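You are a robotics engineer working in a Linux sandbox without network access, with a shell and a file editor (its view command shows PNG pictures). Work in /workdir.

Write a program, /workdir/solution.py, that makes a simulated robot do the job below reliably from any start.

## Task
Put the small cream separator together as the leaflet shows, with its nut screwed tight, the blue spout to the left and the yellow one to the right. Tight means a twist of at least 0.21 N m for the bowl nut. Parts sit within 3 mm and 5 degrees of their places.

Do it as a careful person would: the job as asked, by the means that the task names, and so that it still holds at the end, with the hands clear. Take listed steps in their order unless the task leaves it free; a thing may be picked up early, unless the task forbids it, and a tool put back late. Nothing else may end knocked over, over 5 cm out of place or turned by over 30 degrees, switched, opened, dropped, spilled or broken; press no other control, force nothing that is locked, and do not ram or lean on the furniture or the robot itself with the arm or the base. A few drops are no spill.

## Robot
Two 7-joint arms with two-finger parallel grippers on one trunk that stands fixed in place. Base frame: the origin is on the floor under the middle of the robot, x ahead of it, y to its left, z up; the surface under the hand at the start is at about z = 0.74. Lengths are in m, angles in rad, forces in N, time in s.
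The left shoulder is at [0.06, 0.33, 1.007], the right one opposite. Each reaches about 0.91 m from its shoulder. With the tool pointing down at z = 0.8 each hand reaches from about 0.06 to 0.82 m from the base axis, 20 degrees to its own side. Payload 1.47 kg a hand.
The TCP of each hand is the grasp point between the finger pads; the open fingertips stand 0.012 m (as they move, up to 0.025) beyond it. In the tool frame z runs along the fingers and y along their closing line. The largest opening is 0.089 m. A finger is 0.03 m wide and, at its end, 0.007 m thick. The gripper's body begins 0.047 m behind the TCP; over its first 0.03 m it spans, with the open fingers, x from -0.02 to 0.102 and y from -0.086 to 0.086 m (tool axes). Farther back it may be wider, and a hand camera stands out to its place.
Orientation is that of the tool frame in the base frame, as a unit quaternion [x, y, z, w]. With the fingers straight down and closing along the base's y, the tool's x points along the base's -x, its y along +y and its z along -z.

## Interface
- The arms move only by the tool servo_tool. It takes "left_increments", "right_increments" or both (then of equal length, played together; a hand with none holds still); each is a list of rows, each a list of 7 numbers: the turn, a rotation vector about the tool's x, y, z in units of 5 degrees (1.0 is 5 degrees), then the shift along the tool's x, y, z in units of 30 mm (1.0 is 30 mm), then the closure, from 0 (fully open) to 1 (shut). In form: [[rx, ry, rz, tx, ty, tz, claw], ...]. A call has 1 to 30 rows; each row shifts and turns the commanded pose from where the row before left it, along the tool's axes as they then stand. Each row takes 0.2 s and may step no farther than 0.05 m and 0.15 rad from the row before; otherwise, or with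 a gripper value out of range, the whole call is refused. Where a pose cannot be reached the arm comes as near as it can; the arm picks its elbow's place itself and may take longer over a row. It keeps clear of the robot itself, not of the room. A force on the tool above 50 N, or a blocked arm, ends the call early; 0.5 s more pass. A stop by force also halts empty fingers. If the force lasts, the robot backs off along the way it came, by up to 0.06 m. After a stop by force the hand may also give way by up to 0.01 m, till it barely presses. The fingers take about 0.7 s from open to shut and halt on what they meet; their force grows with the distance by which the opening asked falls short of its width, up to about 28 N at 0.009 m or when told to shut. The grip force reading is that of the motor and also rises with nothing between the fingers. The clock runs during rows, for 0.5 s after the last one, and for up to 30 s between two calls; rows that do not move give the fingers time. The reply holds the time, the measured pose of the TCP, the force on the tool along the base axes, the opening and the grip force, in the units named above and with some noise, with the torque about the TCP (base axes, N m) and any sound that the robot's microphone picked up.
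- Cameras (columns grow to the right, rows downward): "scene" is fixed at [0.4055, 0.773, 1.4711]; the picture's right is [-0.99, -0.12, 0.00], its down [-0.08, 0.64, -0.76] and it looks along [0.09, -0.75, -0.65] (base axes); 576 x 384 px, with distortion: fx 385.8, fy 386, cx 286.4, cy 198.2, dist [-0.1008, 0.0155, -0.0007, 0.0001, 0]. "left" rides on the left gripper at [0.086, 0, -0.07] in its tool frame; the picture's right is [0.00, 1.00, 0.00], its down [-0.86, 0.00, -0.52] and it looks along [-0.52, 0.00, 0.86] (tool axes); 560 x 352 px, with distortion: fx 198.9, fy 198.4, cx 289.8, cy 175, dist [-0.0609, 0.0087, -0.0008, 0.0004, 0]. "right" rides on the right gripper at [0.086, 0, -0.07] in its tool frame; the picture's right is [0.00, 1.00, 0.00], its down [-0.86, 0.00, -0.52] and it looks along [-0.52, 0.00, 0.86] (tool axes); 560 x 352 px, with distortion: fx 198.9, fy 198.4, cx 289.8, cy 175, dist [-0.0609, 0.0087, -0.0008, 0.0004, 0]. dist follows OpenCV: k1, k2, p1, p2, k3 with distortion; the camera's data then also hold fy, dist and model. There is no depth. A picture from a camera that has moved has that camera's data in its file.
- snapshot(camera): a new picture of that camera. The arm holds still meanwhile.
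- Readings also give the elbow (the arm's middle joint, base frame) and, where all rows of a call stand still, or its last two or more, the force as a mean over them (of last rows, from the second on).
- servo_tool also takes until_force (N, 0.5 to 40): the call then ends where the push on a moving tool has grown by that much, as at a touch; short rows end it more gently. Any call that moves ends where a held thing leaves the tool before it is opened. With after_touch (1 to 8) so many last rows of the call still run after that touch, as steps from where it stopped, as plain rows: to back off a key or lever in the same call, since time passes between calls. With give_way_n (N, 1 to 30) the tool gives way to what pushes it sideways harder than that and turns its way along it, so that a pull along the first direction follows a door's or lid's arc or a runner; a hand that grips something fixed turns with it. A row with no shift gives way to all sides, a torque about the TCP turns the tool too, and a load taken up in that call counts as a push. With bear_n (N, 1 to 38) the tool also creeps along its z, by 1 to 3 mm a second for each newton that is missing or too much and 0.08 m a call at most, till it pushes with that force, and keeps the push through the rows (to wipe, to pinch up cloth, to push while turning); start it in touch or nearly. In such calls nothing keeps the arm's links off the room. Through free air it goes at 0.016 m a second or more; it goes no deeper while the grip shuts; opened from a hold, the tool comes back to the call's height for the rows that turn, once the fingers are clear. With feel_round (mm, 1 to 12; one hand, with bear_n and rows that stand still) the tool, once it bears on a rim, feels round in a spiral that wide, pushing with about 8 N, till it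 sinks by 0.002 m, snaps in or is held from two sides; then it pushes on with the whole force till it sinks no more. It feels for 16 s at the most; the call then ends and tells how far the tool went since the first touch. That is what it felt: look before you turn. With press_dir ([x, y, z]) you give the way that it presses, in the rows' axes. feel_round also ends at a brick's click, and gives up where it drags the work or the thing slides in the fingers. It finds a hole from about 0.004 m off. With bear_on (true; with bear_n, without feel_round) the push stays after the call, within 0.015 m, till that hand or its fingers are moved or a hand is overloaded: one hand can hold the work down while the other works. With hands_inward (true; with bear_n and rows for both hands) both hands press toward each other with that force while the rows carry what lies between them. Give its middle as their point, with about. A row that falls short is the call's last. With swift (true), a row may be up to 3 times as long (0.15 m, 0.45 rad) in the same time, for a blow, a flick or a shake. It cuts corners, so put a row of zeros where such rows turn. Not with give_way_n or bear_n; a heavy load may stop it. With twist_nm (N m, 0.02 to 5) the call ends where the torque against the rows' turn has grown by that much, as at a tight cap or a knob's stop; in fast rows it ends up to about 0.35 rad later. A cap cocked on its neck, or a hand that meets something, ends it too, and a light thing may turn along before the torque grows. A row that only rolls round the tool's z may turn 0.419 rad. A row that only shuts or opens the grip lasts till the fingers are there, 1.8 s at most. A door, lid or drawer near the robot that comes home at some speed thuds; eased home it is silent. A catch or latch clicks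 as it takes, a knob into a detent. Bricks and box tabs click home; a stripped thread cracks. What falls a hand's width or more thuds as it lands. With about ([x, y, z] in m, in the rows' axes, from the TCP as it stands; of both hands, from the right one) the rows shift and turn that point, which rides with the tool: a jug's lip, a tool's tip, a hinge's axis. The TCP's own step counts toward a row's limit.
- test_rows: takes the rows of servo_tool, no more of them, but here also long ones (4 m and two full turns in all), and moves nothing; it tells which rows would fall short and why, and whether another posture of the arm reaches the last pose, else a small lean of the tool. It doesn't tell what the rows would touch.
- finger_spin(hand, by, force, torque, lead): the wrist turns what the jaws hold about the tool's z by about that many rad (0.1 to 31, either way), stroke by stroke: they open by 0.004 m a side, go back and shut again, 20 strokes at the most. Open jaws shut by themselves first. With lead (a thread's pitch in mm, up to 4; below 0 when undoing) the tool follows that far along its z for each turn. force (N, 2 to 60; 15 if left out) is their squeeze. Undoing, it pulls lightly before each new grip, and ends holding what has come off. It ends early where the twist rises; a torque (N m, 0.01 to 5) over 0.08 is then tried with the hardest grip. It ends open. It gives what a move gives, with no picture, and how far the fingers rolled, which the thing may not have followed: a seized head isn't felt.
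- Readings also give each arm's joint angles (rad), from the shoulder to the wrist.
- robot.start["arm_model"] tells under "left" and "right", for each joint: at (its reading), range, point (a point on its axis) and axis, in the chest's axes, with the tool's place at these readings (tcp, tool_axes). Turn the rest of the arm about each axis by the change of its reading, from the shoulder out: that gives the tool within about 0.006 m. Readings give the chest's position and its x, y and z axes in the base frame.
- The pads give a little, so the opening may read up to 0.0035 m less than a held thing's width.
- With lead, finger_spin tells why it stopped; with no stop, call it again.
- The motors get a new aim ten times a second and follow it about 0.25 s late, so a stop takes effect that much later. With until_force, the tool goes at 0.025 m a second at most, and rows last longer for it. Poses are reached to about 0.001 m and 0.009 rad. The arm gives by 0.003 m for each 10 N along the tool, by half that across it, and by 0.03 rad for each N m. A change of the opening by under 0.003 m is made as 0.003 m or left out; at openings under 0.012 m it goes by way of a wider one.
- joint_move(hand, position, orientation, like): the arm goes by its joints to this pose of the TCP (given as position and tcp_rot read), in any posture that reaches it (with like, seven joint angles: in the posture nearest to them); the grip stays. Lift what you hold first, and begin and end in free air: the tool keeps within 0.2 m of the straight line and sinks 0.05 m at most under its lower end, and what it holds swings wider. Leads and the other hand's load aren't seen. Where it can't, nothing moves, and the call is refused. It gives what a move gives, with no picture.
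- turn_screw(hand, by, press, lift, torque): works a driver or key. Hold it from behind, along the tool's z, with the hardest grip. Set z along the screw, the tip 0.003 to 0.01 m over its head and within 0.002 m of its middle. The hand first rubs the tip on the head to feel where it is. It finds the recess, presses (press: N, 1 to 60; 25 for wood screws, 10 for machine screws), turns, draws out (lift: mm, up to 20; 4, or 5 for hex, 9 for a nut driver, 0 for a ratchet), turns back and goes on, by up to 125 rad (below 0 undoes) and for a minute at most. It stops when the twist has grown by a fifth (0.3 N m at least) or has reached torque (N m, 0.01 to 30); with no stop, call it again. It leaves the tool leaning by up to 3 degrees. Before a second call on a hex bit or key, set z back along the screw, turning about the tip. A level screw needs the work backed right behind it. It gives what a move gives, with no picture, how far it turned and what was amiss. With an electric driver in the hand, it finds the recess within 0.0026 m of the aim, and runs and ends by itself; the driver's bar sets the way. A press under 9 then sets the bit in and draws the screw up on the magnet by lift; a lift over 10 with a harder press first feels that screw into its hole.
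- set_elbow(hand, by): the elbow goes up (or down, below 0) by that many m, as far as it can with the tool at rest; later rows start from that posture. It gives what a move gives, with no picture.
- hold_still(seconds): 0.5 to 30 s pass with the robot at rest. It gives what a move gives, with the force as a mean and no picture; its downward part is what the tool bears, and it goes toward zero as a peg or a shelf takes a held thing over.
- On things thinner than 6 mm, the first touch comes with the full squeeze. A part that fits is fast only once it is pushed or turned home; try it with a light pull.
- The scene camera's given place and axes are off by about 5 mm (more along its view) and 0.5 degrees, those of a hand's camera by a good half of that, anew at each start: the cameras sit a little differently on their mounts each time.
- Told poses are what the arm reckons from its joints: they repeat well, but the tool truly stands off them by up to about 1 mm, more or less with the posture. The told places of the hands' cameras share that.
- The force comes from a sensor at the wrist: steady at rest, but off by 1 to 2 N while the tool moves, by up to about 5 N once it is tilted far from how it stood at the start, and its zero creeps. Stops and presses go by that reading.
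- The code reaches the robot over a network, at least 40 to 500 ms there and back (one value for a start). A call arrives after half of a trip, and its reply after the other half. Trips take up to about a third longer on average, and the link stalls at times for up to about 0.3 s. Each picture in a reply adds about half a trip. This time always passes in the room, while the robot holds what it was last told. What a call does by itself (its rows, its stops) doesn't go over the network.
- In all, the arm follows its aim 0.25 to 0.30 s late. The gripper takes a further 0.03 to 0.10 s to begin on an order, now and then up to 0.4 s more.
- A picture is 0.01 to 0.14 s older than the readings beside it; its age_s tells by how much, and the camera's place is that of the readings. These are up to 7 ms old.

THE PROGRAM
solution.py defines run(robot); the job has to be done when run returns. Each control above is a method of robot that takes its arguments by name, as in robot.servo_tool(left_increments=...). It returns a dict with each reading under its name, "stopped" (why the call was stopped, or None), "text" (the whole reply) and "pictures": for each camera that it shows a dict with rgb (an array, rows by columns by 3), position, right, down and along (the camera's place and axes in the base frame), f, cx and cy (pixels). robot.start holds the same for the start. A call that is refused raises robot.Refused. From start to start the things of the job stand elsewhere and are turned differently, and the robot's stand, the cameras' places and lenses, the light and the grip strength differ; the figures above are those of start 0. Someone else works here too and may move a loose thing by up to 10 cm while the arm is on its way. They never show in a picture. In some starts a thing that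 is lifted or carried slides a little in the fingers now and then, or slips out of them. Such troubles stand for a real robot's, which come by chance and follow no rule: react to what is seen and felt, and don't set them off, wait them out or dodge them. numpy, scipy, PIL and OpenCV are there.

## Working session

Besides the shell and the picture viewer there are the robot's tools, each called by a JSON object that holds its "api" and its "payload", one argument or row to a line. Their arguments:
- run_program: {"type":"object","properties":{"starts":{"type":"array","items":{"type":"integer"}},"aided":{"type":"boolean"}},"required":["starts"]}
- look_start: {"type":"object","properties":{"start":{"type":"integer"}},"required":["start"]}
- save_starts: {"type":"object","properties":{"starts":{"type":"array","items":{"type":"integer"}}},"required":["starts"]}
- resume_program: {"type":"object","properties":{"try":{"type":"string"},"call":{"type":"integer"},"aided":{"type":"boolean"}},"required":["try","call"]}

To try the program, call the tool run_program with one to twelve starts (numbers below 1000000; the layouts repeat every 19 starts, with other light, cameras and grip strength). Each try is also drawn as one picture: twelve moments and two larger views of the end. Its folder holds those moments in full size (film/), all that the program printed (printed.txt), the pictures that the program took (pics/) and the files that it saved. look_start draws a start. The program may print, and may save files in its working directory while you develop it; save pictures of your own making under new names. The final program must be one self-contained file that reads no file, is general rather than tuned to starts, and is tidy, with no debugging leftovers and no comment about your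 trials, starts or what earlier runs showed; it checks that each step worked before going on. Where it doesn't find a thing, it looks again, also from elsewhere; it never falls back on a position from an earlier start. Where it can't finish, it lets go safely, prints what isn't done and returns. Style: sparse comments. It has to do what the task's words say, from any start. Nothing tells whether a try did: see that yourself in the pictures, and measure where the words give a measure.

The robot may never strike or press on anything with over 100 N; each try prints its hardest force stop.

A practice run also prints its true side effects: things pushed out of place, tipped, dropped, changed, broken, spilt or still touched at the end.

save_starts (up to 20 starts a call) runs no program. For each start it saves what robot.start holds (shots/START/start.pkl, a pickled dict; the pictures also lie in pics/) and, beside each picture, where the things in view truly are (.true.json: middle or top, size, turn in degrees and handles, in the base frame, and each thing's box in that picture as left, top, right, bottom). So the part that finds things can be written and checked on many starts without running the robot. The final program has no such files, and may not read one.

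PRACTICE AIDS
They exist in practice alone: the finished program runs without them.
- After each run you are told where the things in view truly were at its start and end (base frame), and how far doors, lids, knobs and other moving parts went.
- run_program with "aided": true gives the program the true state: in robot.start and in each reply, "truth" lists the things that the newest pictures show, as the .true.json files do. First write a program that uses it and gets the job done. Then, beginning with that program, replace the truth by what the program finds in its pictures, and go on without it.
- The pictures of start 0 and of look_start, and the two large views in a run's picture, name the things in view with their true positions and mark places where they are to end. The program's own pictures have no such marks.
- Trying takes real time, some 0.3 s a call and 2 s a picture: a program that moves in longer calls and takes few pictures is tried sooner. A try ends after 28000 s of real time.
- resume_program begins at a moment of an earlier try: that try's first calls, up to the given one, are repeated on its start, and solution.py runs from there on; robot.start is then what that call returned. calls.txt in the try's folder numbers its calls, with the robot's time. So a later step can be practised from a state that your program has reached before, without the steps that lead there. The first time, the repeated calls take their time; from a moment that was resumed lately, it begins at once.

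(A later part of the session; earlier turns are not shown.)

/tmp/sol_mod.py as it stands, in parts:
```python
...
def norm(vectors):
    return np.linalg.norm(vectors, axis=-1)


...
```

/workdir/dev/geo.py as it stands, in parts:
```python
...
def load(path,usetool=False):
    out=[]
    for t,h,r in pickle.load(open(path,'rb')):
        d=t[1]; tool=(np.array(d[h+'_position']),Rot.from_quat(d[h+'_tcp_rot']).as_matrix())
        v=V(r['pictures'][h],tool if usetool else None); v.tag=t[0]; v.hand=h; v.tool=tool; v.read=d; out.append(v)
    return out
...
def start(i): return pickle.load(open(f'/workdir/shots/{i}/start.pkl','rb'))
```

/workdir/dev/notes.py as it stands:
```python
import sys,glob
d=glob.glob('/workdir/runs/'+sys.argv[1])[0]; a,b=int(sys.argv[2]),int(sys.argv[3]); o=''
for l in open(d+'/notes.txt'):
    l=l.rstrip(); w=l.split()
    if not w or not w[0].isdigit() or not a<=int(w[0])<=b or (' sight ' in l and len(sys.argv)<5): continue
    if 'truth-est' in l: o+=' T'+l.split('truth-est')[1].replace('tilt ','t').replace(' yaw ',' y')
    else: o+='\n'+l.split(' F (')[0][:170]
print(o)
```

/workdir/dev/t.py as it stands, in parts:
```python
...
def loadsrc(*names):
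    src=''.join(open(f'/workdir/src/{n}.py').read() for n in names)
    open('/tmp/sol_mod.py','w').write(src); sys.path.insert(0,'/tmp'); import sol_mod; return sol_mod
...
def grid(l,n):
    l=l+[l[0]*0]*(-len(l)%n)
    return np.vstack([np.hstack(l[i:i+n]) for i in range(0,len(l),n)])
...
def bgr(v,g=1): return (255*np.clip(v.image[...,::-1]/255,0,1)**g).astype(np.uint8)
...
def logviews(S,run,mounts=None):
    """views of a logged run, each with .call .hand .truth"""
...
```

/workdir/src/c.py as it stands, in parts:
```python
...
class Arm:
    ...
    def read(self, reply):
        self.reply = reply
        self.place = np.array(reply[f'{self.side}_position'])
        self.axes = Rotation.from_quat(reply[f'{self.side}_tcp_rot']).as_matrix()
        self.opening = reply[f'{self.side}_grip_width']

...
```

View /workdir/start0/pics/000_scene.png

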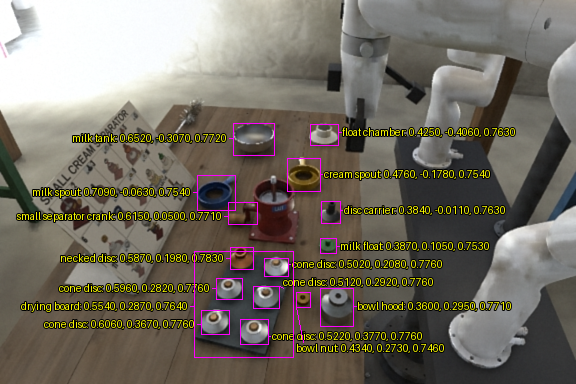

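```bash
cd /workdir && grep -n "float" runs/017_start6/notes.txt | grep -v sight | head -30; python dev/notes.py 017_start6 300 345; tail -5 runs/017_start6/notes.txt
```

```text
155:308 PLAN float left cost 3.2 tilt 10.0 yaw -50.0 aside 0.000 [0.4700 -0.0201 0.7400] clock 786.2
156:312 confirm float ([0.7250 0.0311 0.7400] [-0.7 -0.2 0.0] 0.000 0.481)
158:314 TROUBLE the fingers met something over the float (stopped in row 3 (left hand): the force on the tool changed by as much as was asked; the commanded pose now lies on the row's line, as far along as the tool got None)
162:329 PLAN float left cost 3.2 tilt 10.0 yaw -50.0 aside 0.000 [0.4700 -0.0201 0.7400] clock 810.7
163:334 confirm float ([0.7250 0.0311 0.7400] [-0.8 0.5 0.0] 0.000 0.448)
165:336 TROUBLE the fingers met something over the float (stopped in row 3 (left hand): the force on the tool changed by as much as was asked; the commanded pose now lies on the row's line, as far along as the tool got None)
169:351 PLAN float left cost 3.2 tilt 10.0 yaw -50.0 aside 0.000 [0.4700 -0.0201 0.7400] clock 852.4
170:356 confirm float ([0.7250 0.0307 0.7400] [-0.6 -0.3 0.0] 0.000 0.453)
172:358 TROUBLE the fingers met something over the float (stopped in row 3 (left hand): the force on the tool changed by as much as was asked; the commanded pose now lies on the row's line, as far along as the tool got None)
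176:373 PLAN float left cost 3.2 tilt 10.0 yaw -50.0 aside 0.000 [0.4700 -0.0201 0.7400] clock 894.5
177:378 confirm float ([0.7249 0.0309 0.7400] [-0.4 -0.1 0.0] 0.000 0.482)
179:380 TROUBLE the fingers met something over the float (stopped in row 4 (left hand): the force on the tool changed by as much as was asked; the commanded pose now lies on the row's line, as far along as the tool got None)
183:395 PLAN float left cost 3.2 tilt 10.0 yaw -50.0 aside 0.000 [0.4700 -0.0201 0.7400] clock 936.9
184:400 confirm float ([0.7249 0.0309 0.7400] [-0.6 -0.1 0.0] 0.000 0.443)
186:402 TROUBLE the fingers met something over the float (stopped in row 4 (left hand): the force on the tool changed by as much as was asked; the commanded pose now lies on the row's line, as far along as the tool got None)

301 inspect [-2.6 0.1 46.9] change [0.3 0.1 0.6] rot [-0.2 2.2 -0.0] 0.530 T [0.9 -0.1 0.2] t0 y102.0
304 seat chamber 0 offset [0.0 0.0 0.0] touched True gap [0.4 0.0 0.1] T [0.8 -0.9 0.9] t1 y102.0
308 after chamber [1.1 -1.0 0.0] lean 2.5 turn 0.008 0.655 T [0.9 0.1 0.0] t0 y102.0
308 PLAN float left cost 3.2 tilt 10.0 yaw -50.0 aside 0.000 [0.4700 -0.0201 0.7400] clock 786.2
312 confirm float ([0.7250 0.0311 0.7400] [-0.7 -0.2 0.0] 0.000 0.481) T [-0.0 -0.1 0.1] t0 y11.0
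314 TROUBLE the fingers met something over the float (stopped in row 3 (left hand): the force on the tool changed by as much as was asked; the commanded pose now lies on 
329 STOCK 2 of 2 ()
329 PLAN float left cost 3.2 tilt 10.0 yaw -50.0 aside 0.000 [0.4700 -0.0201 0.7400] clock 810.7
334 confirm float ([0.7250 0.0311 0.7400] [-0.8 0.5 0.0] 0.000 0.448) T [-0.0 -0.1 0.1] t0 y11.0
336 TROUBLE the fingers met something over the float (stopped in row 3 (left hand): the force on the tool changed by as much as was asked; the commanded pose now lies on 
402 TROUBLE the fingers met something over the float (stopped in row 4 (left hand): the force on the tool changed by as much as was asked; the commanded pose now lies on the row's line, as far along as the tool got None)
417   sight tank [0.7106 -0.2993 0.7400] 0.000 0.529
417   sight float [0.7254 0.0312 0.7400] 0.000 0.470
417 STOCK 2 of 2 ()
419 END real 1300.1 cpu 64.2
```

View /workdir/runs/017_start6/film.png

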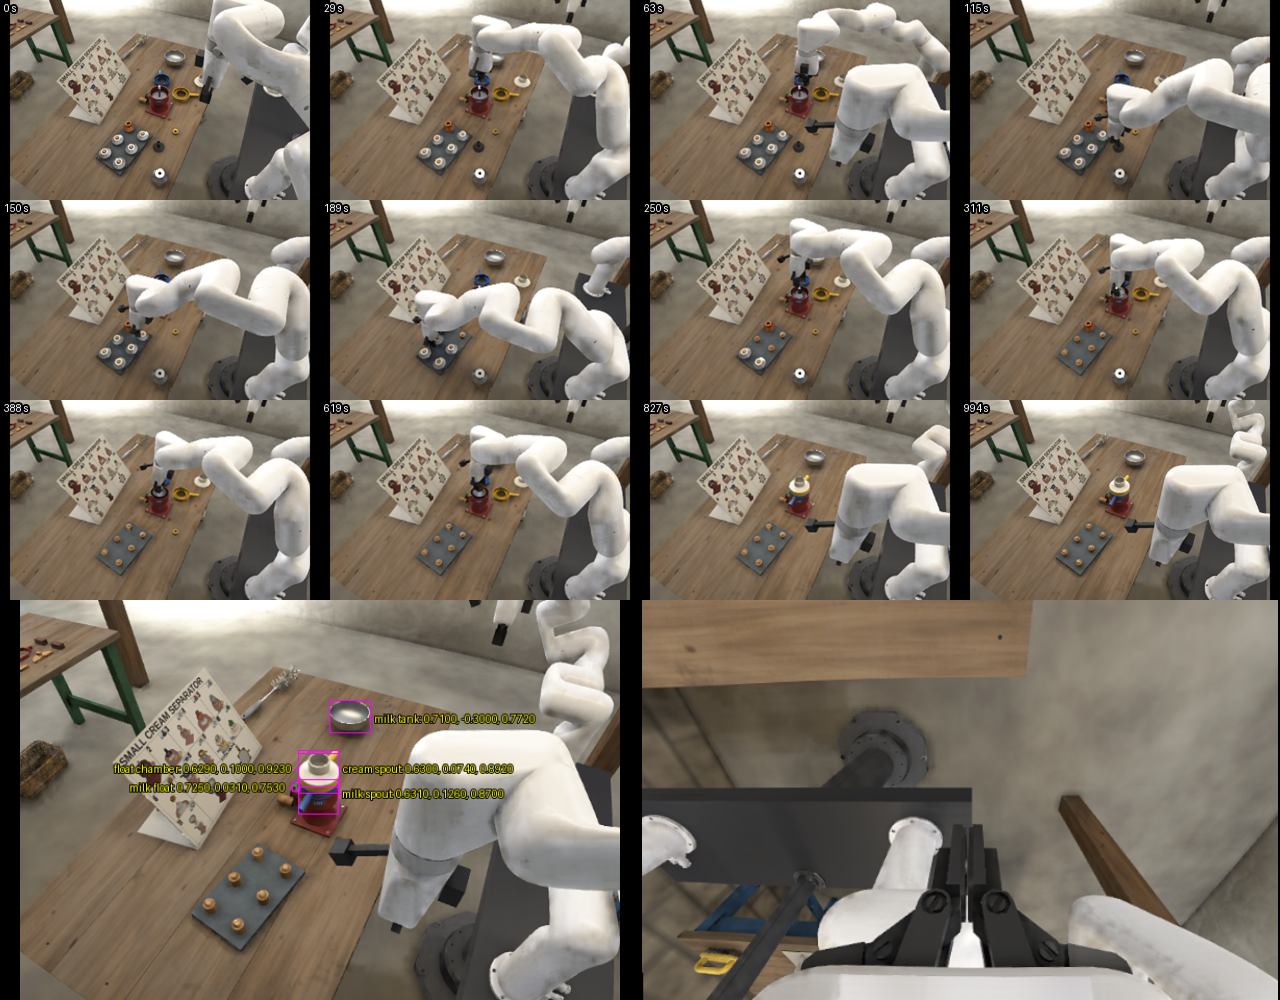

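```bash
cd /workdir && cat > dev/handshape.py <<'E'
from t import *
S=loadsrc('a','b','c','d')
st,L=pickle.load(open('/workdir/runs/017_start6/log.pkl','rb'))
p=st['pictures']['scene']; print({k:v for k,v in p.items() if k!='rgb'})
im=cv2.imread('/workdir/runs/017_start6/film/11_994s.png'); print(im.shape)
for i in (312,313,314): print(i,L[i-1][0],L[i-1][2].get('text'))
E
cd dev && python handshape.py
```

```text
{'position': array([0.3169, 0.7389, 1.5804]), 'right': array([-0.9026, -0.4305,  0.    ]), 'down': array([-0.3232,  0.6776, -0.6606]), 'along': array([ 0.2844, -0.5963, -0.7507]), 'f': 380.0, 'cx': 286.4, 'cy': 198.2, 'fy': 380.3, 'dist': array([-0.1008,  0.0155, -0.0007,  0.0001,  0.    ]), 'model': 'radial', 'age_s': 0.112}
(400, 640, 3)
312 snapshot taken
313 servo_tool clock: 793.1
left_position: [0.7228, 0.034, 0.84]
left_tcp_rot: [0.904, -0.42, 0.079, 0.038]
left_force: [-0.2, 0.5, 0.2]
left_ft_torque: [-0.08, -0.01, 0.0]
left_grip_width: 0.0285
left_gripper_force: 0.1
left_joint angles: [0.34, 0.942, 0.105, 1.042, -0.003, 1.005, -0.471]
left_elbow: [0.3109, 0.2361, 1.1371]
right_position: [0.329, -0.4595, 1.0786]
right_tcp_rot: [1.0, 0.0, 0.001, -0.001]
right_force: [-0.2, 0.0, 0.3]
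right_ft_torque: [0.0, -0.01, 0.0]
right_grip_width: 0.0224
right_gripper_force: 0.2
right_joint angles: [-2.442, 0.929, 2.459, 2.225, -0.532, 1.696, 0.173]
right_elbow: [-0.0801, -0.491, 1.2152]
left joints allow a turn about the tool's z of: [2.793, -3.84]
chest position: [0.0001, -0.0001, 1.0071]
chest axes: [[1.0, 0.0, 0.0], [0.0, 1.0, 0.0], [0.0, 0.0, 1.0]]
314 servo_tool clock: 794.4
left_position: [0.7228, 0.034, 0.8387]
left_tcp_rot: [0.904, -0.42, 0.077, 0.038]
left_force: [0.1, 0.2, 0.2]
left_ft_torque: [-0.03, 0.02, 0.0]
left_grip_width: 0.0285
left_gripper_force: 0.1
left_joint angles: [0.34, 0.948, 0.105, 1.037, -0.003, 1.009, -0.471]
left_elbow: [0.3111, 0.2349, 1.136]
right_position: [0.3289, -0.4595, 1.0786]
right_tcp_rot: [1.0, 0.0, 0.002, -0.001]
right_force: [-0.3, -0.1, 0.1]
right_ft_torque: [0.01, -0.03, 0.01]
right_grip_width: 0.0224
right_gripper_force: 0.0
right_joint angles: [-2.442, 0.929, 2.459, 2.225, -0.532, 1.696, 0.173]
right_elbow: [-0.0801, -0.491, 1.2152]
left joints allow a turn about the tool's z of: [2.793, -3.84]
chest position: [0.0001, -0.0001, 1.0071]
chest axes: [[1.0, 0.0, 0.0], [0.0, 1.0, 0.0], [0.0, 0.0, 1.0]]
stopped in row 3 (left hand): the force on the tool changed by as much as was asked; the commanded pose now lies on the row's line, as far along as the tool got
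```

```bash
cd /workdir && cat > dev/handshape.py <<'E'
from t import *
S=loadsrc('a','b','c','d')
ims=[]
for i in range(38):
    st=pickle.load(open(f'/workdir/shots/{i}/start.pkl','rb'))
    p=st['pictures']['scene']; P=np.array(st['left_position']); R=S.Rotation.from_quat(st['left_tcp_rot']).as_matrix()
    A=np.array([p['right'],p['down'],p['along']])
    def pr(X):
        return cv2.projectPoints((P+X@R.T-p['position'])@A.T,np.zeros(3),np.zeros(3),np.array([[p['f'],0,p['cx']],[0,p['fy'],p['cy']],[0,0,1]]),p['dist'])[0][:,0]
    d=(P-0.1*R[:,2]-p['position']); dist=np.linalg.norm(d); dl=d/dist@R
    c=pr(np.array([[0,0,-.12]]))[0]
    print(i,round(dist,2),dl.round(2),c.round())
    if i in (0,2,5,9,11,13):
        s=5; im=cv2.resize(p['rgb'][...,::-1],None,fx=s,fy=s,interpolation=cv2.INTER_CUBIC)
        im=(255*(im/255)**0.7).astype(np.uint8)
        for x in np.arange(-.12,.121,.02):
            for z in np.arange(-.3,.021,.02):
                q=pr(np.array([[x,0,z]]))[0]; big=abs(x)<1e-6 or abs(z*10-round(z*10))<1e-6
                cv2.circle(im,tuple(np.round((q+.5)*s).astype(int)),2,(0,0,255) if big else (0,255,0),-1)
        im=np.pad(im,((500,500),(500,500),(0,0))); x,y=(c*s).astype(int)+500
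        ims.append(im[y-330:y+330,x-300:x+300])
cv2.imwrite('/workdir/v/a.png',grid(ims,3))
E
cd dev && python handshape.py
```

```text
0 0.68 [ 0.07 -0.92  0.39] [360.  70.]
1 0.64 [-0.06 -0.69  0.72] [334. 118.]
2 0.54 [-0.32 -0.83  0.46] [419.  76.]
3 0.83 [0.09 0.82 0.57] [122.  35.]
4 0.67 [ 0.04 -0.88  0.47] [382.  83.]
5 1.36 [-0.19 -0.8   0.56] [321. 147.]
6 0.58 [-0.1  -0.81  0.58] [391. 108.]
7 0.92 [-0.35 -0.81  0.46] [331.  48.]
8 0.97 [-0.06  0.93  0.37] [187.  -2.]
9 1.35 [-0.14  0.95  0.28] [186.  19.]
10 0.99 [-0.15 -0.85  0.5 ] [346.  87.]
11 1.43 [0.05 0.98 0.18] [177.  -4.]
12 0.69 [-0.18 -0.83  0.53] [381.  47.]
13 0.63 [-0.04 -0.72  0.7 ] [438. 125.]
14 0.68 [-0.31 -0.88  0.36] [337.  26.]
15 0.47 [ 0.16 -0.65  0.75] [437. 291.]
16 1.03 [-0.13 -0.86  0.49] [367.  73.]
17 0.99 [-0.28  0.9   0.33] [154.  43.]
18 1.37 [-0.18 -0.84  0.52] [336. 142.]
19 0.63 [-0.34 -0.85  0.4 ] [379.  68.]
20 1.03 [-0.12 -0.86  0.5 ] [336.  98.]
21 0.58 [-0.22 -0.92  0.31] [394.  65.]
22 0.56 [-0.32 -0.84  0.43] [350.  74.]
23 1.02 [-0.09 -0.91  0.41] [356. 107.]
24 0.95 [-0.16 -0.71  0.69] [352. 123.]
25 1.44 [0.12 0.97 0.22] [166. -19.]
26 0.66 [-0.07 -0.92  0.39] [293.  81.]
27 0.97 [-0.12  0.93  0.34] [185.  10.]
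28 0.96 [-0.03  0.94  0.34] [188.   8.]
29 0.92 [-0.23  0.93  0.29] [197.  18.]
30 0.55 [-0.01 -0.18  0.98] [314. 423.]
31 0.66 [-0.06 -0.62  0.78] [398. 124.]
32 0.63 [-0.44 -0.85  0.29] [367.  63.]
33 0.92 [-0.2   0.93  0.29] [165. -10.]
34 1.44 [-0.13  0.96  0.26] [135. -17.]
35 0.97 [-0.03 -0.61  0.79] [352. 148.]
36 0.87 [0.04 0.9  0.44] [174.  -1.]
37 0.61 [-0.28 -0.    0.96] [145. 437.]
```

View /workdir/v/a.png

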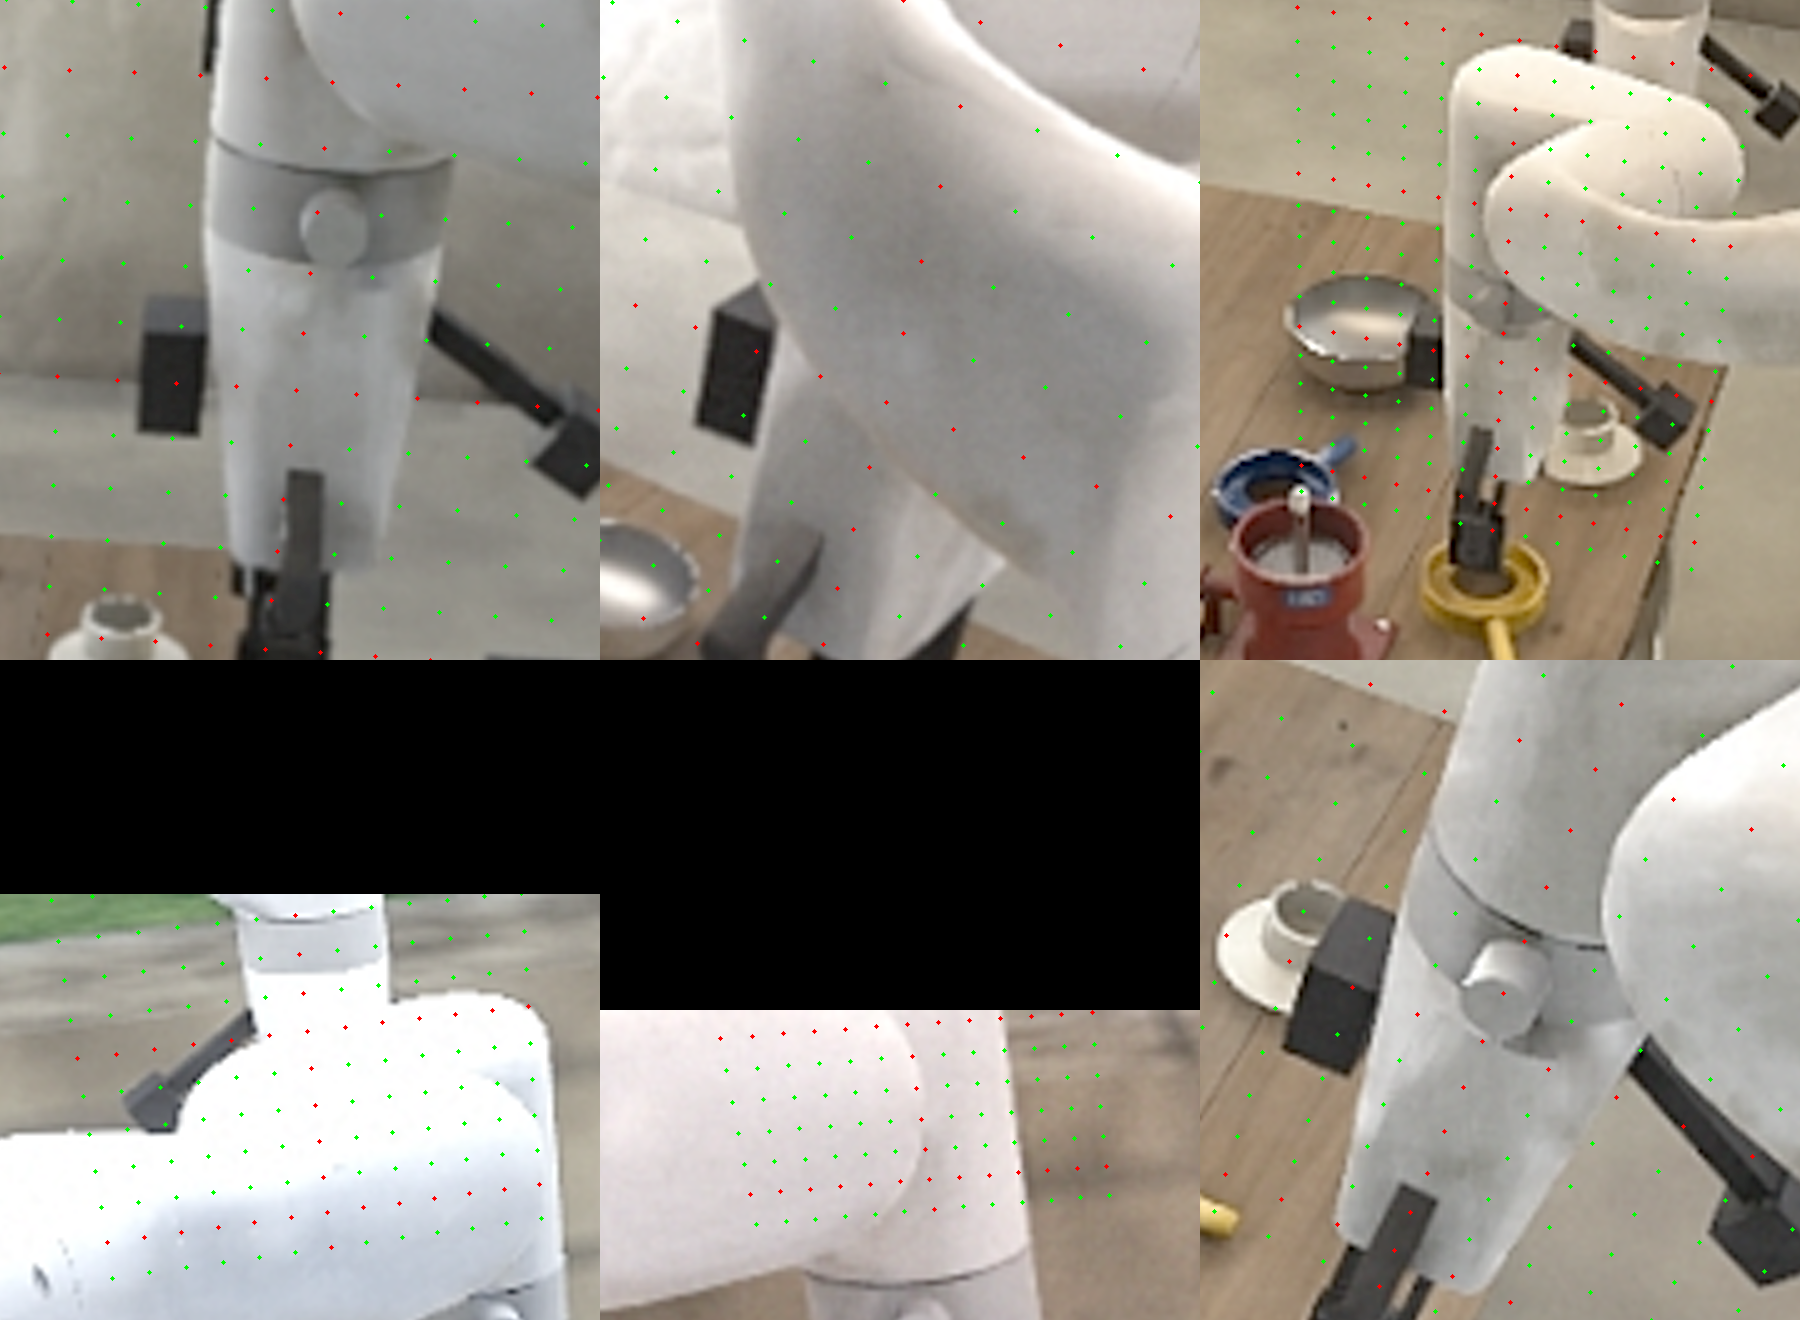

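```bash
cd /workdir && cat dev/slips.py | head -40; cd dev; python slips.py '01[67]*' 2>&1 | cut -c1-260 | head -60; python - <<'E'
import pickle,numpy as np
st=pickle.load(open('/workdir/shots/0/start.pkl','rb'))
for k,v in st['arm_model']['left'].items(): print(k,np.round(v,3).tolist())
E
```

```text
import sys,glob,pickle,numpy as np
np.set_printoptions(precision=3,suppress=True)
sys.path.insert(0,'/workdir/dev')
for pat in sys.argv[1:]:
  for d in sorted(glob.glob('/workdir/runs/'+pat)):
    N=open(d+'/notes.txt').read().split('\n')
    ev=[int(l.split()[0]) for l in N if 'TROUBLE the part slipped' in l]
    if not ev: continue
    st,L=pickle.load(open(d+'/log.pkl','rb')); K=pickle.load(open(d+'/kept.pkl','rb'))
    for c in ev:
        k=[k for k in K if k[0]<=c and k[1]=='held'][-1]; h=k[2]; r0=L[k[0]-1][2]; r=L[c-1][2]
        p0,p=np.array(r0[h+'_position']),np.array(r[h+'_position'])
        nxt=[l for l in N if 'STOCK' in l and int(l.split()[0])>c][:1]
        print(d[-11:],c,k[3][0],'aside',k[4]['aside'],'pick#',K.index(k),'dt %.1f'%(r['clock']-r0['clock']),'from',p0,'moved',p-p0,'thud' if 'thud' in r['text'] else '',nxt)
/016_start0 75 carrier aside 0.0 pick# 0 dt 3.9 from [ 0.363 -0.09   0.789] moved [0.    0.    0.052]  []
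/016_start0 434 tank aside -0.0625 pick# 14 dt 8.0 from [ 0.651 -0.37   0.812] moved [-0.054  0.157  0.217] thud []
017_start10 50 carrier aside 0.0 pick# 0 dt 3.9 from [0.396 0.065 0.788] moved [ 0.001 -0.001  0.186] thud ['67 STOCK 14 of 14 ()']
017_start10 299 yellow spout aside 0.0 pick# 11 dt 4.1 from [ 0.425 -0.081  0.77 ] moved [-0.     0.     0.188] thud ['316 STOCK 4 of 4 ((cream spout (0.578 -0.088 0.754) 180))']
017_start13 210 nut aside 0.0 pick# 8 dt 3.6 from [0.511 0.246 0.768] moved [-0.001  0.     0.138]  ['228 STOCK 6 of 6 ()']
017_start13 313 chamber aside 0.0 pick# 12 dt 2.2 from [ 0.532 -0.231  0.785] moved [-0.001 -0.001  0.07 ]  ['331 STOCK 3 of 3 ()']
017_start15 298 chamber aside 0.0 pick# 11 dt 4.9 from [ 0.531 -0.425  0.787] moved [0.022 0.087 0.187] thud ['315 STOCK 3 of 3 ()']
017_start15 362 tank aside -0.0625 pick# 14 dt 2.4 from [ 0.656 -0.552  0.813] moved [ 0.    -0.001  0.075]  ['380 STOCK 1 of 1 ()']
/017_start5 276 blue spout aside 0.0463 pick# 9 dt 4.5 from [ 0.703 -0.137  0.785] moved [-0.007  0.008  0.186] thud ['293 STOCK 5 of 5 ()']
at [1.227, -0.511, -0.507, 2.05, -0.24, 1.548, -2.361]
range [[-3.054, 3.054], [-2.025, 2.059], [-3.054, 3.054], [-0.052, 3.159], [-3.054, 3.054], [-1.658, 3.107], [-3.054, 3.054]]
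point [[0.06, 0.33, 0.0], [0.06, 0.33, 0.0], [0.012, 0.465, 0.256], [0.049, 0.436, 0.278], [0.307, 0.206, 0.346], [0.307, 0.206, 0.346], [0.361, 0.153, 0.248]]
axis [[0.0, 0.0, -1.0], [0.941, 0.337, 0.0], [0.165, -0.46, -0.872], [0.68, 0.694, -0.237], [-0.71, 0.704, 0.023], [0.704, 0.71, 0.0], [-0.0, 0.0, 1.0]]Traceback (most recent call last):
  File "<stdin>", line 3, in <module>
    return _wrapfunc(a, 'round', decimals=decimals, out=out)
    return _wrapit(obj, method, *args, **kwds)
    result = getattr(arr, method)(*args, **kwds)
numpy._core._exceptions._UFuncOutputCastingError: Cannot cast ufunc 'multiply' output from dtype('float64') to dtype('bool') with casting rule 'same_kind'
```

```bash
cd /workdir && python dev/notes.py 017_start14 40 190 | cut -c1-210 | head -70
```

```text
42 calibrated right [0.4799 0.0998 0.7400] [0.6 -0.1 -0.8 0.8 1.9 6.4] (0.438 0.585 0.564 0.505 0.446 0.401)
42 PLAN carrier left cost 0.069 tilt 0.000 yaw 20.0 aside 0.000 [0.5 0.1 0.8] clock 47.8
47 confirm carrier ([0.3647 0.4187 0.7400] [-1.6 -0.9 0.0] 0.000 0.421) T [1.3 0.3 0.0] t0 y-81.0
49 down [0.2 -0.1 -0.4]
50 closed 0.019 0.019 held [-0.3 -0.0 48.8] d [0.1 -0.1 -0.4]
55 inspect [0.1 -0.0 47.8] change [0.4 -0.0 -1.0] rot [0.0 -0.2 0.0] 0.254 T [1.2 0.1 -0.6] t1 y-112.0
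57 seat carrier 0 offset [-0.3 -0.1 0.0] touched True gap [0.3 0.1 0.7] T [1.3 0.1 -0.7] t0 y-112.0
61 after carrier [0.3 0.3 0.1] lean 0.056 turn 0.000 0.227 T [1.1 -0.2 -0.1] t0 y-112.0
61 PLAN disc left cost 0.016 tilt 0.000 yaw -10.0 aside 0.000 [0.5 0.1 0.8] clock 135.3
65 confirm disc ([0.5356 0.2418 0.7675] [-0.9 -0.7 0.0] 0.000 0.664) T [1.4 0.2 0.1] t0 y-66.0
67 down [-0.6 0.3 -1.1]
68 closed 0.054 0.055 held [0.2 0.2 17.7] d [-0.2 0.3 -0.0]
73 inspect [-0.1 -0.0 18.3] change [-0.3 -0.0 0.6] rot [0.4 -0.0 0.0] 0.584 T [0.9 -0.1 0.1] t1 y-66.0
76 seat disc 0 offset [-0.2 -0.1 0.0] touched False gap [0.4 -0.2 6.9] T [1.1 0.3 -0.3] t0 y-66.0
80 after disc [0.8 0.4 0.1] lean 0.054 turn 0.000 0.375 T [0.6 -0.3 -0.5] t0 y-68.0
80 PLAN disc left cost 0.020 tilt 0.000 yaw -10.0 aside 0.000 [0.5 0.1 0.8] clock 166.5
84 confirm disc ([0.5005 0.3194 0.7675] [-1.2 -0.7 0.0] 0.000 0.640) T [1.5 0.6 0.1] t0 y-66.0
86 down [0.1 0.6 -0.4]
87 closed 0.054 0.055 held [-0.1 0.5 18.4] d [0.1 0.6 -0.2]
92 inspect [-0.2 -0.0 18.1] change [-0.1 -0.0 -0.3] rot [0.7 -0.0 0.0] 0.584 T [0.8 -0.5 -0.6] t1 y-66.0
96 seat disc 0 offset [-0.2 0.1 0.0] touched False gap [0.1 -0.5 3.1] T [1.5 0.5 -0.5] t0 y-66.0
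100 after disc [0.8 0.0 -0.3] lean 0.074 turn -0.000 0.394 T [0.6 0.1 -0.1] t0 y-67.0
100 PLAN disc left cost 0.023 tilt 0.000 yaw -10.0 aside 0.000 [0.5 0.1 0.8] clock 199.1
104 confirm disc ([0.5781 0.3540 0.7675] [-1.1 -1.0 0.0] 0.000 0.663) T [0.9 1.0 0.1] t0 y-66.0
106 down [0.3 0.6 -0.2]
107 closed 0.054 0.055 held [-0.1 0.6 18.6] d [0.2 0.6 -0.2]
112 inspect [-1.6 0.1 15.4] change [-1.5 0.1 -3.2] rot [3.8 -0.3 -0.0] 0.358 T [2.9 -1.4 0.6] t10 y-66.0
115 seat disc 0 offset [-0.5 -0.0 0.0] touched True gap [0.5 -0.5 20.2] T [3.3 -0.4 1.4] t6 y-66.0
118 inspect [0.1 -0.3 14.1] change [1.7 -0.3 -1.3] rot [6.3 -0.6 0.0] 0.626 T [1.9 -0.1 -0.5] t7 y-66.0
121 seat disc 1 offset [-0.6 -0.1 0.0] touched True gap [-0.1 0.6 8.5] T [2.1 -0.5 1.1] t5 y-66.0
124 inspect [0.2 -0.4 13.1] change [0.1 -0.1 -1.1] rot [4.3 0.3 0.0] 0.595 T [1.8 0.3 -0.6] t5 y-66.0
127 seat disc 2 offset [-0.6 0.0 0.0] touched True gap [0.4 0.0 13.8] T [1.6 0.1 -0.3] t0 y-66.0
130 inspect [0.2 -0.4 13.1] change [0.0 -0.0 -0.0] rot [0.1 0.0 0.0] 0.591 T [1.5 -0.9 -0.5] t0 y-66.0
133 seat disc 3 offset [-0.6 0.4 0.0] touched True gap [0.2 0.2 13.1] T [1.8 -0.4 0.6] t0 y-66.0
134 TROUBLE the disc does not go home (None None)
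180 STOCK 10 of 11 ()
180 PLAN disc left cost 0.051 tilt 0.000 yaw 10.0 aside 0.000 [0.5 0.1 0.8] clock 362.1
185 confirm disc ([0.4658 0.3968 0.7675] [-0.4 -1.0 0.0] 0.000 0.590) T [1.2 0.2 0.1] t0 y-66.0
187 down [-0.4 -0.2 -0.3]
188 closed 0.054 0.055 held [0.4 -0.1 18.5] d [-0.3 -0.2 -0.2]
```

```bash
cd /workdir && cat > dev/afterstats.py <<'E'
import sys,glob,re,numpy as np,collections
np.set_printoptions(precision=2,suppress=True,linewidth=200)
D=collections.defaultdict(list); C=collections.defaultdict(list); I=collections.defaultdict(list); G=collections.defaultdict(list)
for pat in sys.argv[1:]:
  for d in sorted(glob.glob('/workdir/runs/'+pat)):
    name=None
    for l in open(d+'/notes.txt'):
        m=re.match(r'\d+ PLAN (.*?) (left|right)',l)
        if m: name=m[1]
        m=re.match(r'\d+ after (.*?) \[(.*?)\] lean (\S+) turn (\S+) (\S+)',l)
        if m:
            v=np.array(m[2].split(),float); D[m[1]].append([np.hypot(*v[:2]),v[2],float(m[3]),abs(float(m[4])),float(m[5])])
        m=re.match(r'\d+ confirm (.*?) \(.* (\S+)\)$',l)
        if m: C[m[1]].append(float(m[2]))
        m=re.match(r'\d+ inspect .* (\S+)$',l)
        if m: I[name].append(float(m[1]))
        m=re.match(r'\d+ seat (.*?) (\d) offset .* gap \[(.*?)\]',l)
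        if m: G[m[1]].append((int(m[2]),float(m[3].split()[2])))
for n,v in D.items():
    v=np.array(v); g=np.array(G[n]); print(n,len(v),'xy %.1f z %.1f..%.1f lean %.1f turn %.1f'%(v[:,0].max(),v[:,1].min(),v[:,1].max(),v[:,2].max(),v[:,3].max()),'after',np.percentile(v[:,4],[0,50]),'confirm',np.percentile(C[n],[0,50]),'inspect',np.percentile(I[n],[0,50]),'retries',int((g[:,0]>0).sum()),'gap',np.percentile(g[:,1],[0,50,90,100]))
E
python dev/afterstats.py '016*' '017*'; grep -h "seat carrier" -A1 runs/017*/notes.txt | grep -v '^--' | paste - - | awk '{print}' | cut -c1-220 | grep -E "carrier [123]|gap \[[^]]* [0-9][0-9]\.[0-9]\]"
```

```text
carrier 16 xy 2.2 z -5.4..0.1 lean 1.8 turn 0.0 after [0.15 0.23] confirm [0.32 0.43] inspect [0.2 0.3] retries 1 gap [-0.9   0.1   0.46 20.  ]
disc 77 xy 2.7 z -2.4..5.2 lean 4.6 turn 0.0 after [0.3  0.36] confirm [0.49 0.61] inspect [0.34 0.51] retries 10 gap [-0.1  3.4  8.6 20.2]
necked disc 14 xy 2.1 z -3.0..1.4 lean 0.7 turn 0.0 after [0.4  0.44] confirm [0.46 0.58] inspect [0.28 0.47] retries 0 gap [-1.7   0.25  0.6   0.9 ]
hood 14 xy 1.2 z -1.8..1.9 lean 0.9 turn 0.0 after [0.41 0.53] confirm [0.34 0.57] inspect [0.39 0.56] retries 0 gap [-0.7   0.45  0.84  1.  ]
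nut 28 xy 0.9 z -5.7..1.3 lean 3.2 turn 0.0 after [0.26 0.48] confirm [0.42 0.58] inspect [0.3 0.5] retries 0 gap [-0.2   0.35  0.87  1.  ]
blue spout 14 xy 1.8 z -2.0..1.7 lean 0.9 turn 0.5 after [0.55 0.62] confirm [0.56 0.62] inspect [0.5  0.56] retries 0 gap [-1.4   0.2   0.57  1.9 ]
yellow spout 13 xy 2.7 z -3.0..0.5 lean 0.5 turn 2.6 after [0.61 0.64] confirm [0.31 0.64] inspect [0.52 0.59] retries 0 gap [-0.3   0.6   0.94  2.  ]
chamber 13 xy 1.5 z -4.1..0.6 lean 3.1 turn 0.0 after [0.53 0.61] confirm [0.49 0.57] inspect [0.48 0.55] retries 0 gap [-1.  -0.2  1.3  1.5]
float 12 xy 7.6 z -10.4..7.1 lean 7.0 turn 0.1 after [0.14 0.28] confirm [0.4  0.48] inspect [0.14 0.18] retries 1 gap [-3.2   0.3  16.24 20.5 ]
tank 12 xy 3.2 z -1.3..0.6 lean 1.6 turn 0.0 after [0.21 0.57] confirm [0.49 0.58] inspect [0.48 0.56] retries 0 gap [-1.2  -0.05  0.36  1.6 ]
```

```bash
cd /workdir && for n in float tank "yellow spout" chamber nut; do echo == $n; grep -h "after $n" -A1 runs/01[67]*/notes.txt | grep -v '^--' | paste - - | sed 's/ *[0-9]* *truth-est/ T/; s/turn.*[0-9] \([0-9.]*\)\t/ r \1/' | cut -c1-110; done; grep -h "seat float" -A1 runs/01[67]*/notes.txt | grep -v '^--' | paste - - | cut -c1-170
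```

```text
== float
421 after float [-0.2 -2.2 2.1] lean 7.0  r 0.144 T [-0.6 -2.5 -2.0] tilt 0 yaw -21.0
347 after float [-4.4 1.9 -9.7] lean 0.446  r 0.423 T [6.8 -2.2 9.7] tilt 0 yaw -145.0
340 after float [-5.6 -0.1 -10.4] lean 0.616  r 0.281 T [7.3 0.4 10.4] tilt 0 yaw -85.0
329 after float [0.5 -1.1 -0.3] lean 0.140  r 0.384 T [0.3 -0.6 0.5] tilt 0 yaw 91.0
320 after float [2.4 -1.7 3.9] lean 0.179  r 0.240 T [-2.4 1.6 -3.8] tilt 0 yaw 165.0
369 after float [3.7 -1.2 5.0] lean 0.218  r 0.256 T [-3.0 1.9 -4.8] tilt 0 yaw -97.0
354 after float [4.9 5.8 6.3] lean 0.030  r 0.284 T [-3.2 -3.4 -6.2] tilt 0 yaw -119.0
332 after float [3.0 3.4 3.2] lean 0.085  r 0.301 T [-2.0 -1.9 -3.1] tilt 0 yaw 166.0
370 after float [4.2 -1.3 4.5] lean 0.209  r 0.396 T [-3.3 0.9 -4.4] tilt 0 yaw 20.0
319 after float [3.1 0.8 4.1] lean 0.150  r 0.322 T [-2.4 1.4 -4.0] tilt 0 yaw -162.0
384 after float [0.0 0.1 2.0] lean 0.516  r 0.255 T [-0.9 -0.8 -1.9] tilt 0 yaw -28.0
377 after float [4.6 5.2 7.1] lean 0.261  r 0.164 T [-3.6 -4.2 -6.9] tilt 0 yaw -26.0
== tank
474 after tank [0.0 -1.1 -0.5] lean 0.524  r 0.207 T [0.1 -2.8 0.5] tilt 0 yaw -114.0
369 after tank [2.0 -2.5 0.2] lean 1.6  r 0.406 T [2.2 0.6 -0.2] tilt 0 yaw 18.0
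362 after tank [-0.6 0.3 -1.3] lean 0.037  r 0.536 T [-0.5 0.0 1.3] tilt 0 yaw -138.0
349 after tank [0.1 0.6 -0.1] lean 0.061  r 0.573 T [-0.4 0.7 0.1] tilt 0 yaw 105.0
340 after tank [0.4 1.2 0.3] lean 0.183  r 0.557 T [-0.4 -0.2 -0.3] tilt 0 yaw 60.0
391 after tank [-0.8 0.9 -0.1] lean 0.038  r 0.660 T [-0.5 0.8 0.1] tilt 0 yaw -67.0
400 after tank [1.4 0.3 0.4] lean 0.191  r 0.545 T [0.4 0.2 -0.4] tilt 0 yaw 135.0
353 after tank [0.8 -0.0 0.0] lean 0.128  r 0.617 T [-0.7 -0.4 -0.0] tilt 0 yaw 12.0
389 after tank [0.9 -0.2 -0.0] lean 0.082  r 0.635 T [-0.0 0.8 0.0] tilt 0 yaw -87.0
338 after tank [1.6 -0.5 0.6] lean 0.134  r 0.635 T [-0.8 -0.2 -0.6] tilt 0 yaw 171.0
402 after tank [0.4 -0.5 0.1] lean 0.122  r 0.567 T [-0.3 -0.1 -0.1] tilt 0 yaw -124.0
395 after tank [0.2 0.5 0.2] lean 0.336  r 0.669 T [0.6 -0.5 -0.2] tilt 0 yaw -135.0
== yellow spout
372 after yellow spout [0.7 -1.2 -3.0] lean 0.520  r 0.613 T [0.7 0.3 3.2] tilt 0 yaw -90.0
303 after yellow spout [0.1 -1.1 -1.8] lean 0.493  r 0.644 T [2.0 1.7 1.7] tilt 0 yaw -90.0
297 after yellow spout [-1.5 2.2 -1.3] lean 0.073  r 0.655 T [1.3 -0.8 1.3] tilt 0 yaw -90.0
286 after yellow spout [0.7 0.3 0.1] lean 0.188  r 0.640 T [2.0 -1.0 -0.1] tilt 0 yaw -88.0
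280 after yellow spout [-0.1 0.8 0.1] lean 0.411  r 0.685 T [0.5 -1.0 -0.2] tilt 0 yaw -90.0
304 after yellow spout [0.8 -0.2 0.5] lean 0.434  r 0.645 T [1.1 0.8 -0.5] tilt 0 yaw -90.0
288 after yellow spout [-1.5 -0.2 -0.2] lean 0.293  r 0.625 T [1.2 0.5 0.1] tilt 0 yaw -90.0
292 after yellow spout [-1.0 0.2 0.3] lean 0.382  r 0.610 T [1.1 0.2 -0.3] tilt 0 yaw -90.0
332 after yellow spout [0.6 -0.1 0.2] lean 0.509  r 0.636 T [-1.0 -0.4 -0.4] tilt 0 yaw -90.0
288 after yellow spout [-0.6 0.1 -0.6] lean 0.081  r 0.667 T [1.3 -0.9 0.6] tilt 0 yaw -90.0
280 after yellow spout [0.2 -0.4 0.4] lean 0.058  r 0.619 T [-0.5 -0.4 -0.3] tilt 0 yaw -89.0
348 after yellow spout [-0.5 -0.4 -0.1] lean 0.359  r 0.678 T [-0.7 0.7 -0.1] tilt 0 yaw -90.0
341 after yellow spout [-0.0 0.7 -0.3] lean 0.123  r 0.652 T [-0.1 -0.7 0.3] tilt 0 yaw -90.0
== chamber
394 after chamber [0.3 0.1 -0.5] lean 1.3  r 0.525 T [1.1 -0.9 0.5] tilt 0 yaw -40.0
326 after chamber [0.4 -0.1 -4.1] lean 3.1  r 0.614 T [1.3 1.0 4.1] tilt 0 yaw 154.0
318 after chamber [-0.1 -0.3 -1.9] lean 1.2  r 0.550 T [-0.6 0.7 1.9] tilt 0 yaw -59.0
307 after chamber [0.0 -0.0 0.6] lean 1.8  r 0.604 T [0.3 0.7 -0.6] tilt 0 yaw 107.0
301 after chamber [-0.3 0.4 0.4] lean 2.1  r 0.648 T [1.1 -0.4 -0.3] tilt 0 yaw 27.0
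350 after chamber [0.4 1.0 0.2] lean 1.8  r 0.580 T [0.6 1.4 -0.2] tilt 0 yaw 32.0
336 after chamber [0.4 0.5 -0.1] lean 2.4  r 0.608 T [0.2 0.3 0.1] tilt 0 yaw 156.0
312 after chamber [0.3 0.8 -0.1] lean 2.0  r 0.608 T [0.6 -0.2 0.1] tilt 0 yaw -83.0
350 after chamber [1.0 -0.4 -0.4] lean 2.3  r 0.623 T [0.6 0.4 0.4] tilt 0 yaw 122.0
308 after chamber [1.1 -1.0 0.0] lean 2.5  r 0.655 T [0.9 0.1 0.0] tilt 0 yaw 102.0
299 after chamber [1.5 0.2 -0.2] lean 2.5  r 0.628 T [0.0 0.5 0.2] tilt 0 yaw 44.0
366 after chamber [0.3 -0.1 -0.4] lean 2.2  r 0.670 T [0.7 0.7 0.4] tilt 0 yaw 70.0
359 after chamber [0.5 0.9 0.0] lean 1.8  r 0.637 T [0.2 -0.9 0.0] tilt 0 yaw -19.0
== nut
309 after nut [-0.7 0.2 -1.1] lean 0.411  r 0.478 T [0.5 -0.2 0.6] tilt 0 yaw 66.0
322 after nut [-0.4 0.1 -1.1] lean 1.9  r 0.547 T [0.5 -0.1 0.3] tilt 0 yaw 49.0
245 after nut [-0.4 0.7 -1.2] lean 0.185  r 0.379 T [0.9 -0.1 0.7] tilt 0 yaw 147.0
258 after nut [0.2 0.1 -5.7] lean 2.4  r 0.400 T [0.5 0.3 -0.1] tilt 0 yaw 132.0
236 after nut [-0.5 0.1 -1.0] lean 0.622  r 0.399 T [0.3 0.2 0.5] tilt 0 yaw -47.0
249 after nut [0.5 -0.1 -0.3] lean 2.6  r 0.364 T [-0.4 0.4 -0.9] tilt 0 yaw -65.0
255 after nut [0.2 0.2 0.4] lean 0.221  r 0.444 T [-0.7 0.3 -0.9] tilt 0 yaw -6.0
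270 after nut [-0.5 0.2 1.0] lean 0.276  r 0.368 T [-0.0 0.3 -1.5] tilt 0 yaw -21.0
224 after nut [0.3 -0.1 0.5] lean 0.274  r 0.518 T [-0.6 0.4 -1.0] tilt 0 yaw 74.0
245 after nut [0.8 -0.5 1.1] lean 3.2  r 0.426 T [-0.7 0.7 -1.5] tilt 0 yaw 56.0
222 after nut [0.2 -0.1 0.3] lean 0.100  r 0.661 T [-0.2 -0.1 -0.8] tilt 0 yaw -56.0
238 after nut [0.2 0.3 0.3] lean 1.8  r 0.429 T [-0.2 -0.2 -0.8] tilt 0 yaw -73.0
249 after nut [-0.1 -0.0 0.5] lean 0.116  r 0.482 T [-0.2 0.7 -1.0] tilt 0 yaw -165.0
266 after nut [0.4 0.4 1.2] lean 1.5  r 0.502 T [-0.6 0.4 -1.7] tilt 0 yaw 178.0
229 after nut [0.2 -0.1 0.2] lean 0.085  r 0.566 T [-0.4 0.4 -0.7] tilt 0 yaw 160.0
248 after nut [0.3 -0.1 0.2] lean 2.3  r 0.514 T [-0.3 0.4 -0.7] tilt 0 yaw 145.0
225 after nut [0.1 -0.3 0.3] lean 0.141  r 0.320 T [-0.1 0.8 -0.8] tilt 0 yaw 4.0
247 after nut [-0.2 -0.4 0.5] lean 2.3  r 0.440 T [0.3 0.6 -1.0] tilt 0 yaw -14.0
247 after nut [0.0 0.0 0.3] lean 0.017  r 0.541 T [-0.1 0.5 -0.8] tilt 0 yaw 61.0
265 after nut [0.2 -0.6 0.7] lean 1.3  r 0.479 T [-0.2 1.0 -1.5] tilt 0 yaw 45.0
226 after nut [-0.1 0.0 -0.2] lean 0.055  r 0.578 T [0.0 0.1 -0.3] tilt 0 yaw -37.0
248 after nut [0.6 0.0 0.8] lean 2.4  r 0.576 T [-0.5 0.4 -1.3] tilt 0 yaw -54.0
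222 after nut [0.2 -0.1 0.3] lean 0.111  r 0.517 T [-0.5 0.3 -0.8] tilt 0 yaw -31.0
239 after nut [0.0 -0.1 -0.1] lean 1.6  r 0.425 T [-0.4 0.1 -0.7] tilt 0 yaw -47.0
290 after nut [0.5 -0.0 0.6] lean 0.056  r 0.536 T [-0.4 0.5 -1.1] tilt 0 yaw -149.0
307 after nut [0.1 0.1 0.9] lean 0.106  r 0.404 T [-0.0 0.4 -1.4] tilt 0 yaw -165.0
285 after nut [0.0 -0.1 0.3] lean 0.274  r 0.515 T [-0.0 0.1 -0.8] tilt 0 yaw 66.0
300 after nut [0.1 -0.6 1.3] lean 1.1  r 0.257 T [-0.0 0.5 -1.8] tilt 0 yaw 51.0
411 seat float 0 offset [1.3 -0.4 1.6] touched True gap [-0.5 0.2 20.5] F (0.600 0.200 -1.2)	411       truth-est [2.0 -2.7 4.9] tilt 0 yaw -18.0
416 seat float 1 offset [2.0 -1.4 2.1] touched True gap [0.1 0.0 19.9] F (0.600 0.700 -1.4)	416       truth-est [1.7 -2.8 4.0] tilt 0 yaw -19.0
343 seat float 0 offset [0.3507 0.0451 0.8952] touched False gap [-0.3 0.3 -2.9] F (0.500 0.300 -0.200)	343       truth-est [2.5 -0.8 3.0] tilt 2 yaw -145.0
336 seat float 0 offset [-0.3 0.4 2.0] touched False gap [-0.3 -0.1 -3.2] F (-0.300 0.800 0.200)	336       truth-est [2.6 0.1 3.2] tilt 1 yaw -86.0
325 seat float 0 offset [0.0 0.0 0.0] touched True gap [1.0 -0.3 1.6] F (-0.400 0.300 0.100)	325       truth-est [-0.3 -0.4 -1.4] tilt 0 yaw 91.0
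316 seat float 0 offset [0.0 0.0 0.0] touched True gap [0.5 0.2 0.1] F (0.600 0.400 -0.600)	316       truth-est [-0.4 0.5 0.0] tilt 0 yaw 165.0
365 seat float 0 offset [0.0 0.0 0.0] touched True gap [0.5 0.8 0.1] F (0.100 0.300 0.600)	365       truth-est [0.8 -0.6 1.0] tilt 2 yaw -97.0
350 seat float 0 offset [0.0 0.0 0.0] touched True gap [0.4 0.7 -0.1] F (-0.300 -0.900 0.600)	350       truth-est [0.1 0.3 1.2] tilt 2 yaw -118.0
328 seat float 0 offset [0.0 0.0 0.0] touched True gap [0.0 0.0 0.5] F (0.300 0.000 0.500)	328       truth-est [0.7 1.1 0.6] tilt 4 yaw 166.0
366 seat float 0 offset [0.0 0.0 0.0] touched True gap [0.0 -0.5 0.3] F (-1.0 -0.700 0.300)	366       truth-est [0.3 0.4 -0.2] tilt 0 yaw 20.0
315 seat float 0 offset [0.0 0.0 0.0] touched True gap [-0.1 0.6 1.0] F (0.200 0.500 0.500)	315       truth-est [0.2 0.5 -0.8] tilt 0 yaw -162.0
380 seat float 0 offset [0.0 0.0 0.0] touched True gap [-0.2 0.3 0.7] F (-0.500 0.800 1.0)	380       truth-est [0.1 0.1 -0.6] tilt 1 yaw -28.0
373 seat float 0 offset [0.0 0.0 0.0] touched True gap [0.4 0.5 0.1] F (0.000 -0.100 0.500)	373       truth-est [0.3 -0.1 0.1] tilt 1 yaw -26.0
```

```bash
cd /workdir && cat > dev/fl.py <<'E'
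from t import *
S=loadsrc('a','b','c','d')
ims=[]
for run in ['016_start0','016_start1','016_start2','017_start4','017_start7','017_start9']:
    d='/workdir/runs/'+run
    N=open(d+'/notes.txt').read().split('\n')
    a=[int(l.split()[0]) for l in N if 'after float' in l]
    if not a: continue
    V=logviews(S,run); i=[k for k,v in enumerate(V) if v.call==a[0]][0]
    for v in (V[i-1],V[i]):
        im=bgr(v,0.8)[100:280,190:390]; ims.append(cv2.resize(im,None,fx=2.2,fy=2.2,interpolation=cv2.INTER_CUBIC))
cv2.imwrite('/workdir/v/a.png',grid(ims,4))
E
cd dev && python fl.py
```

```text
(no output)
```

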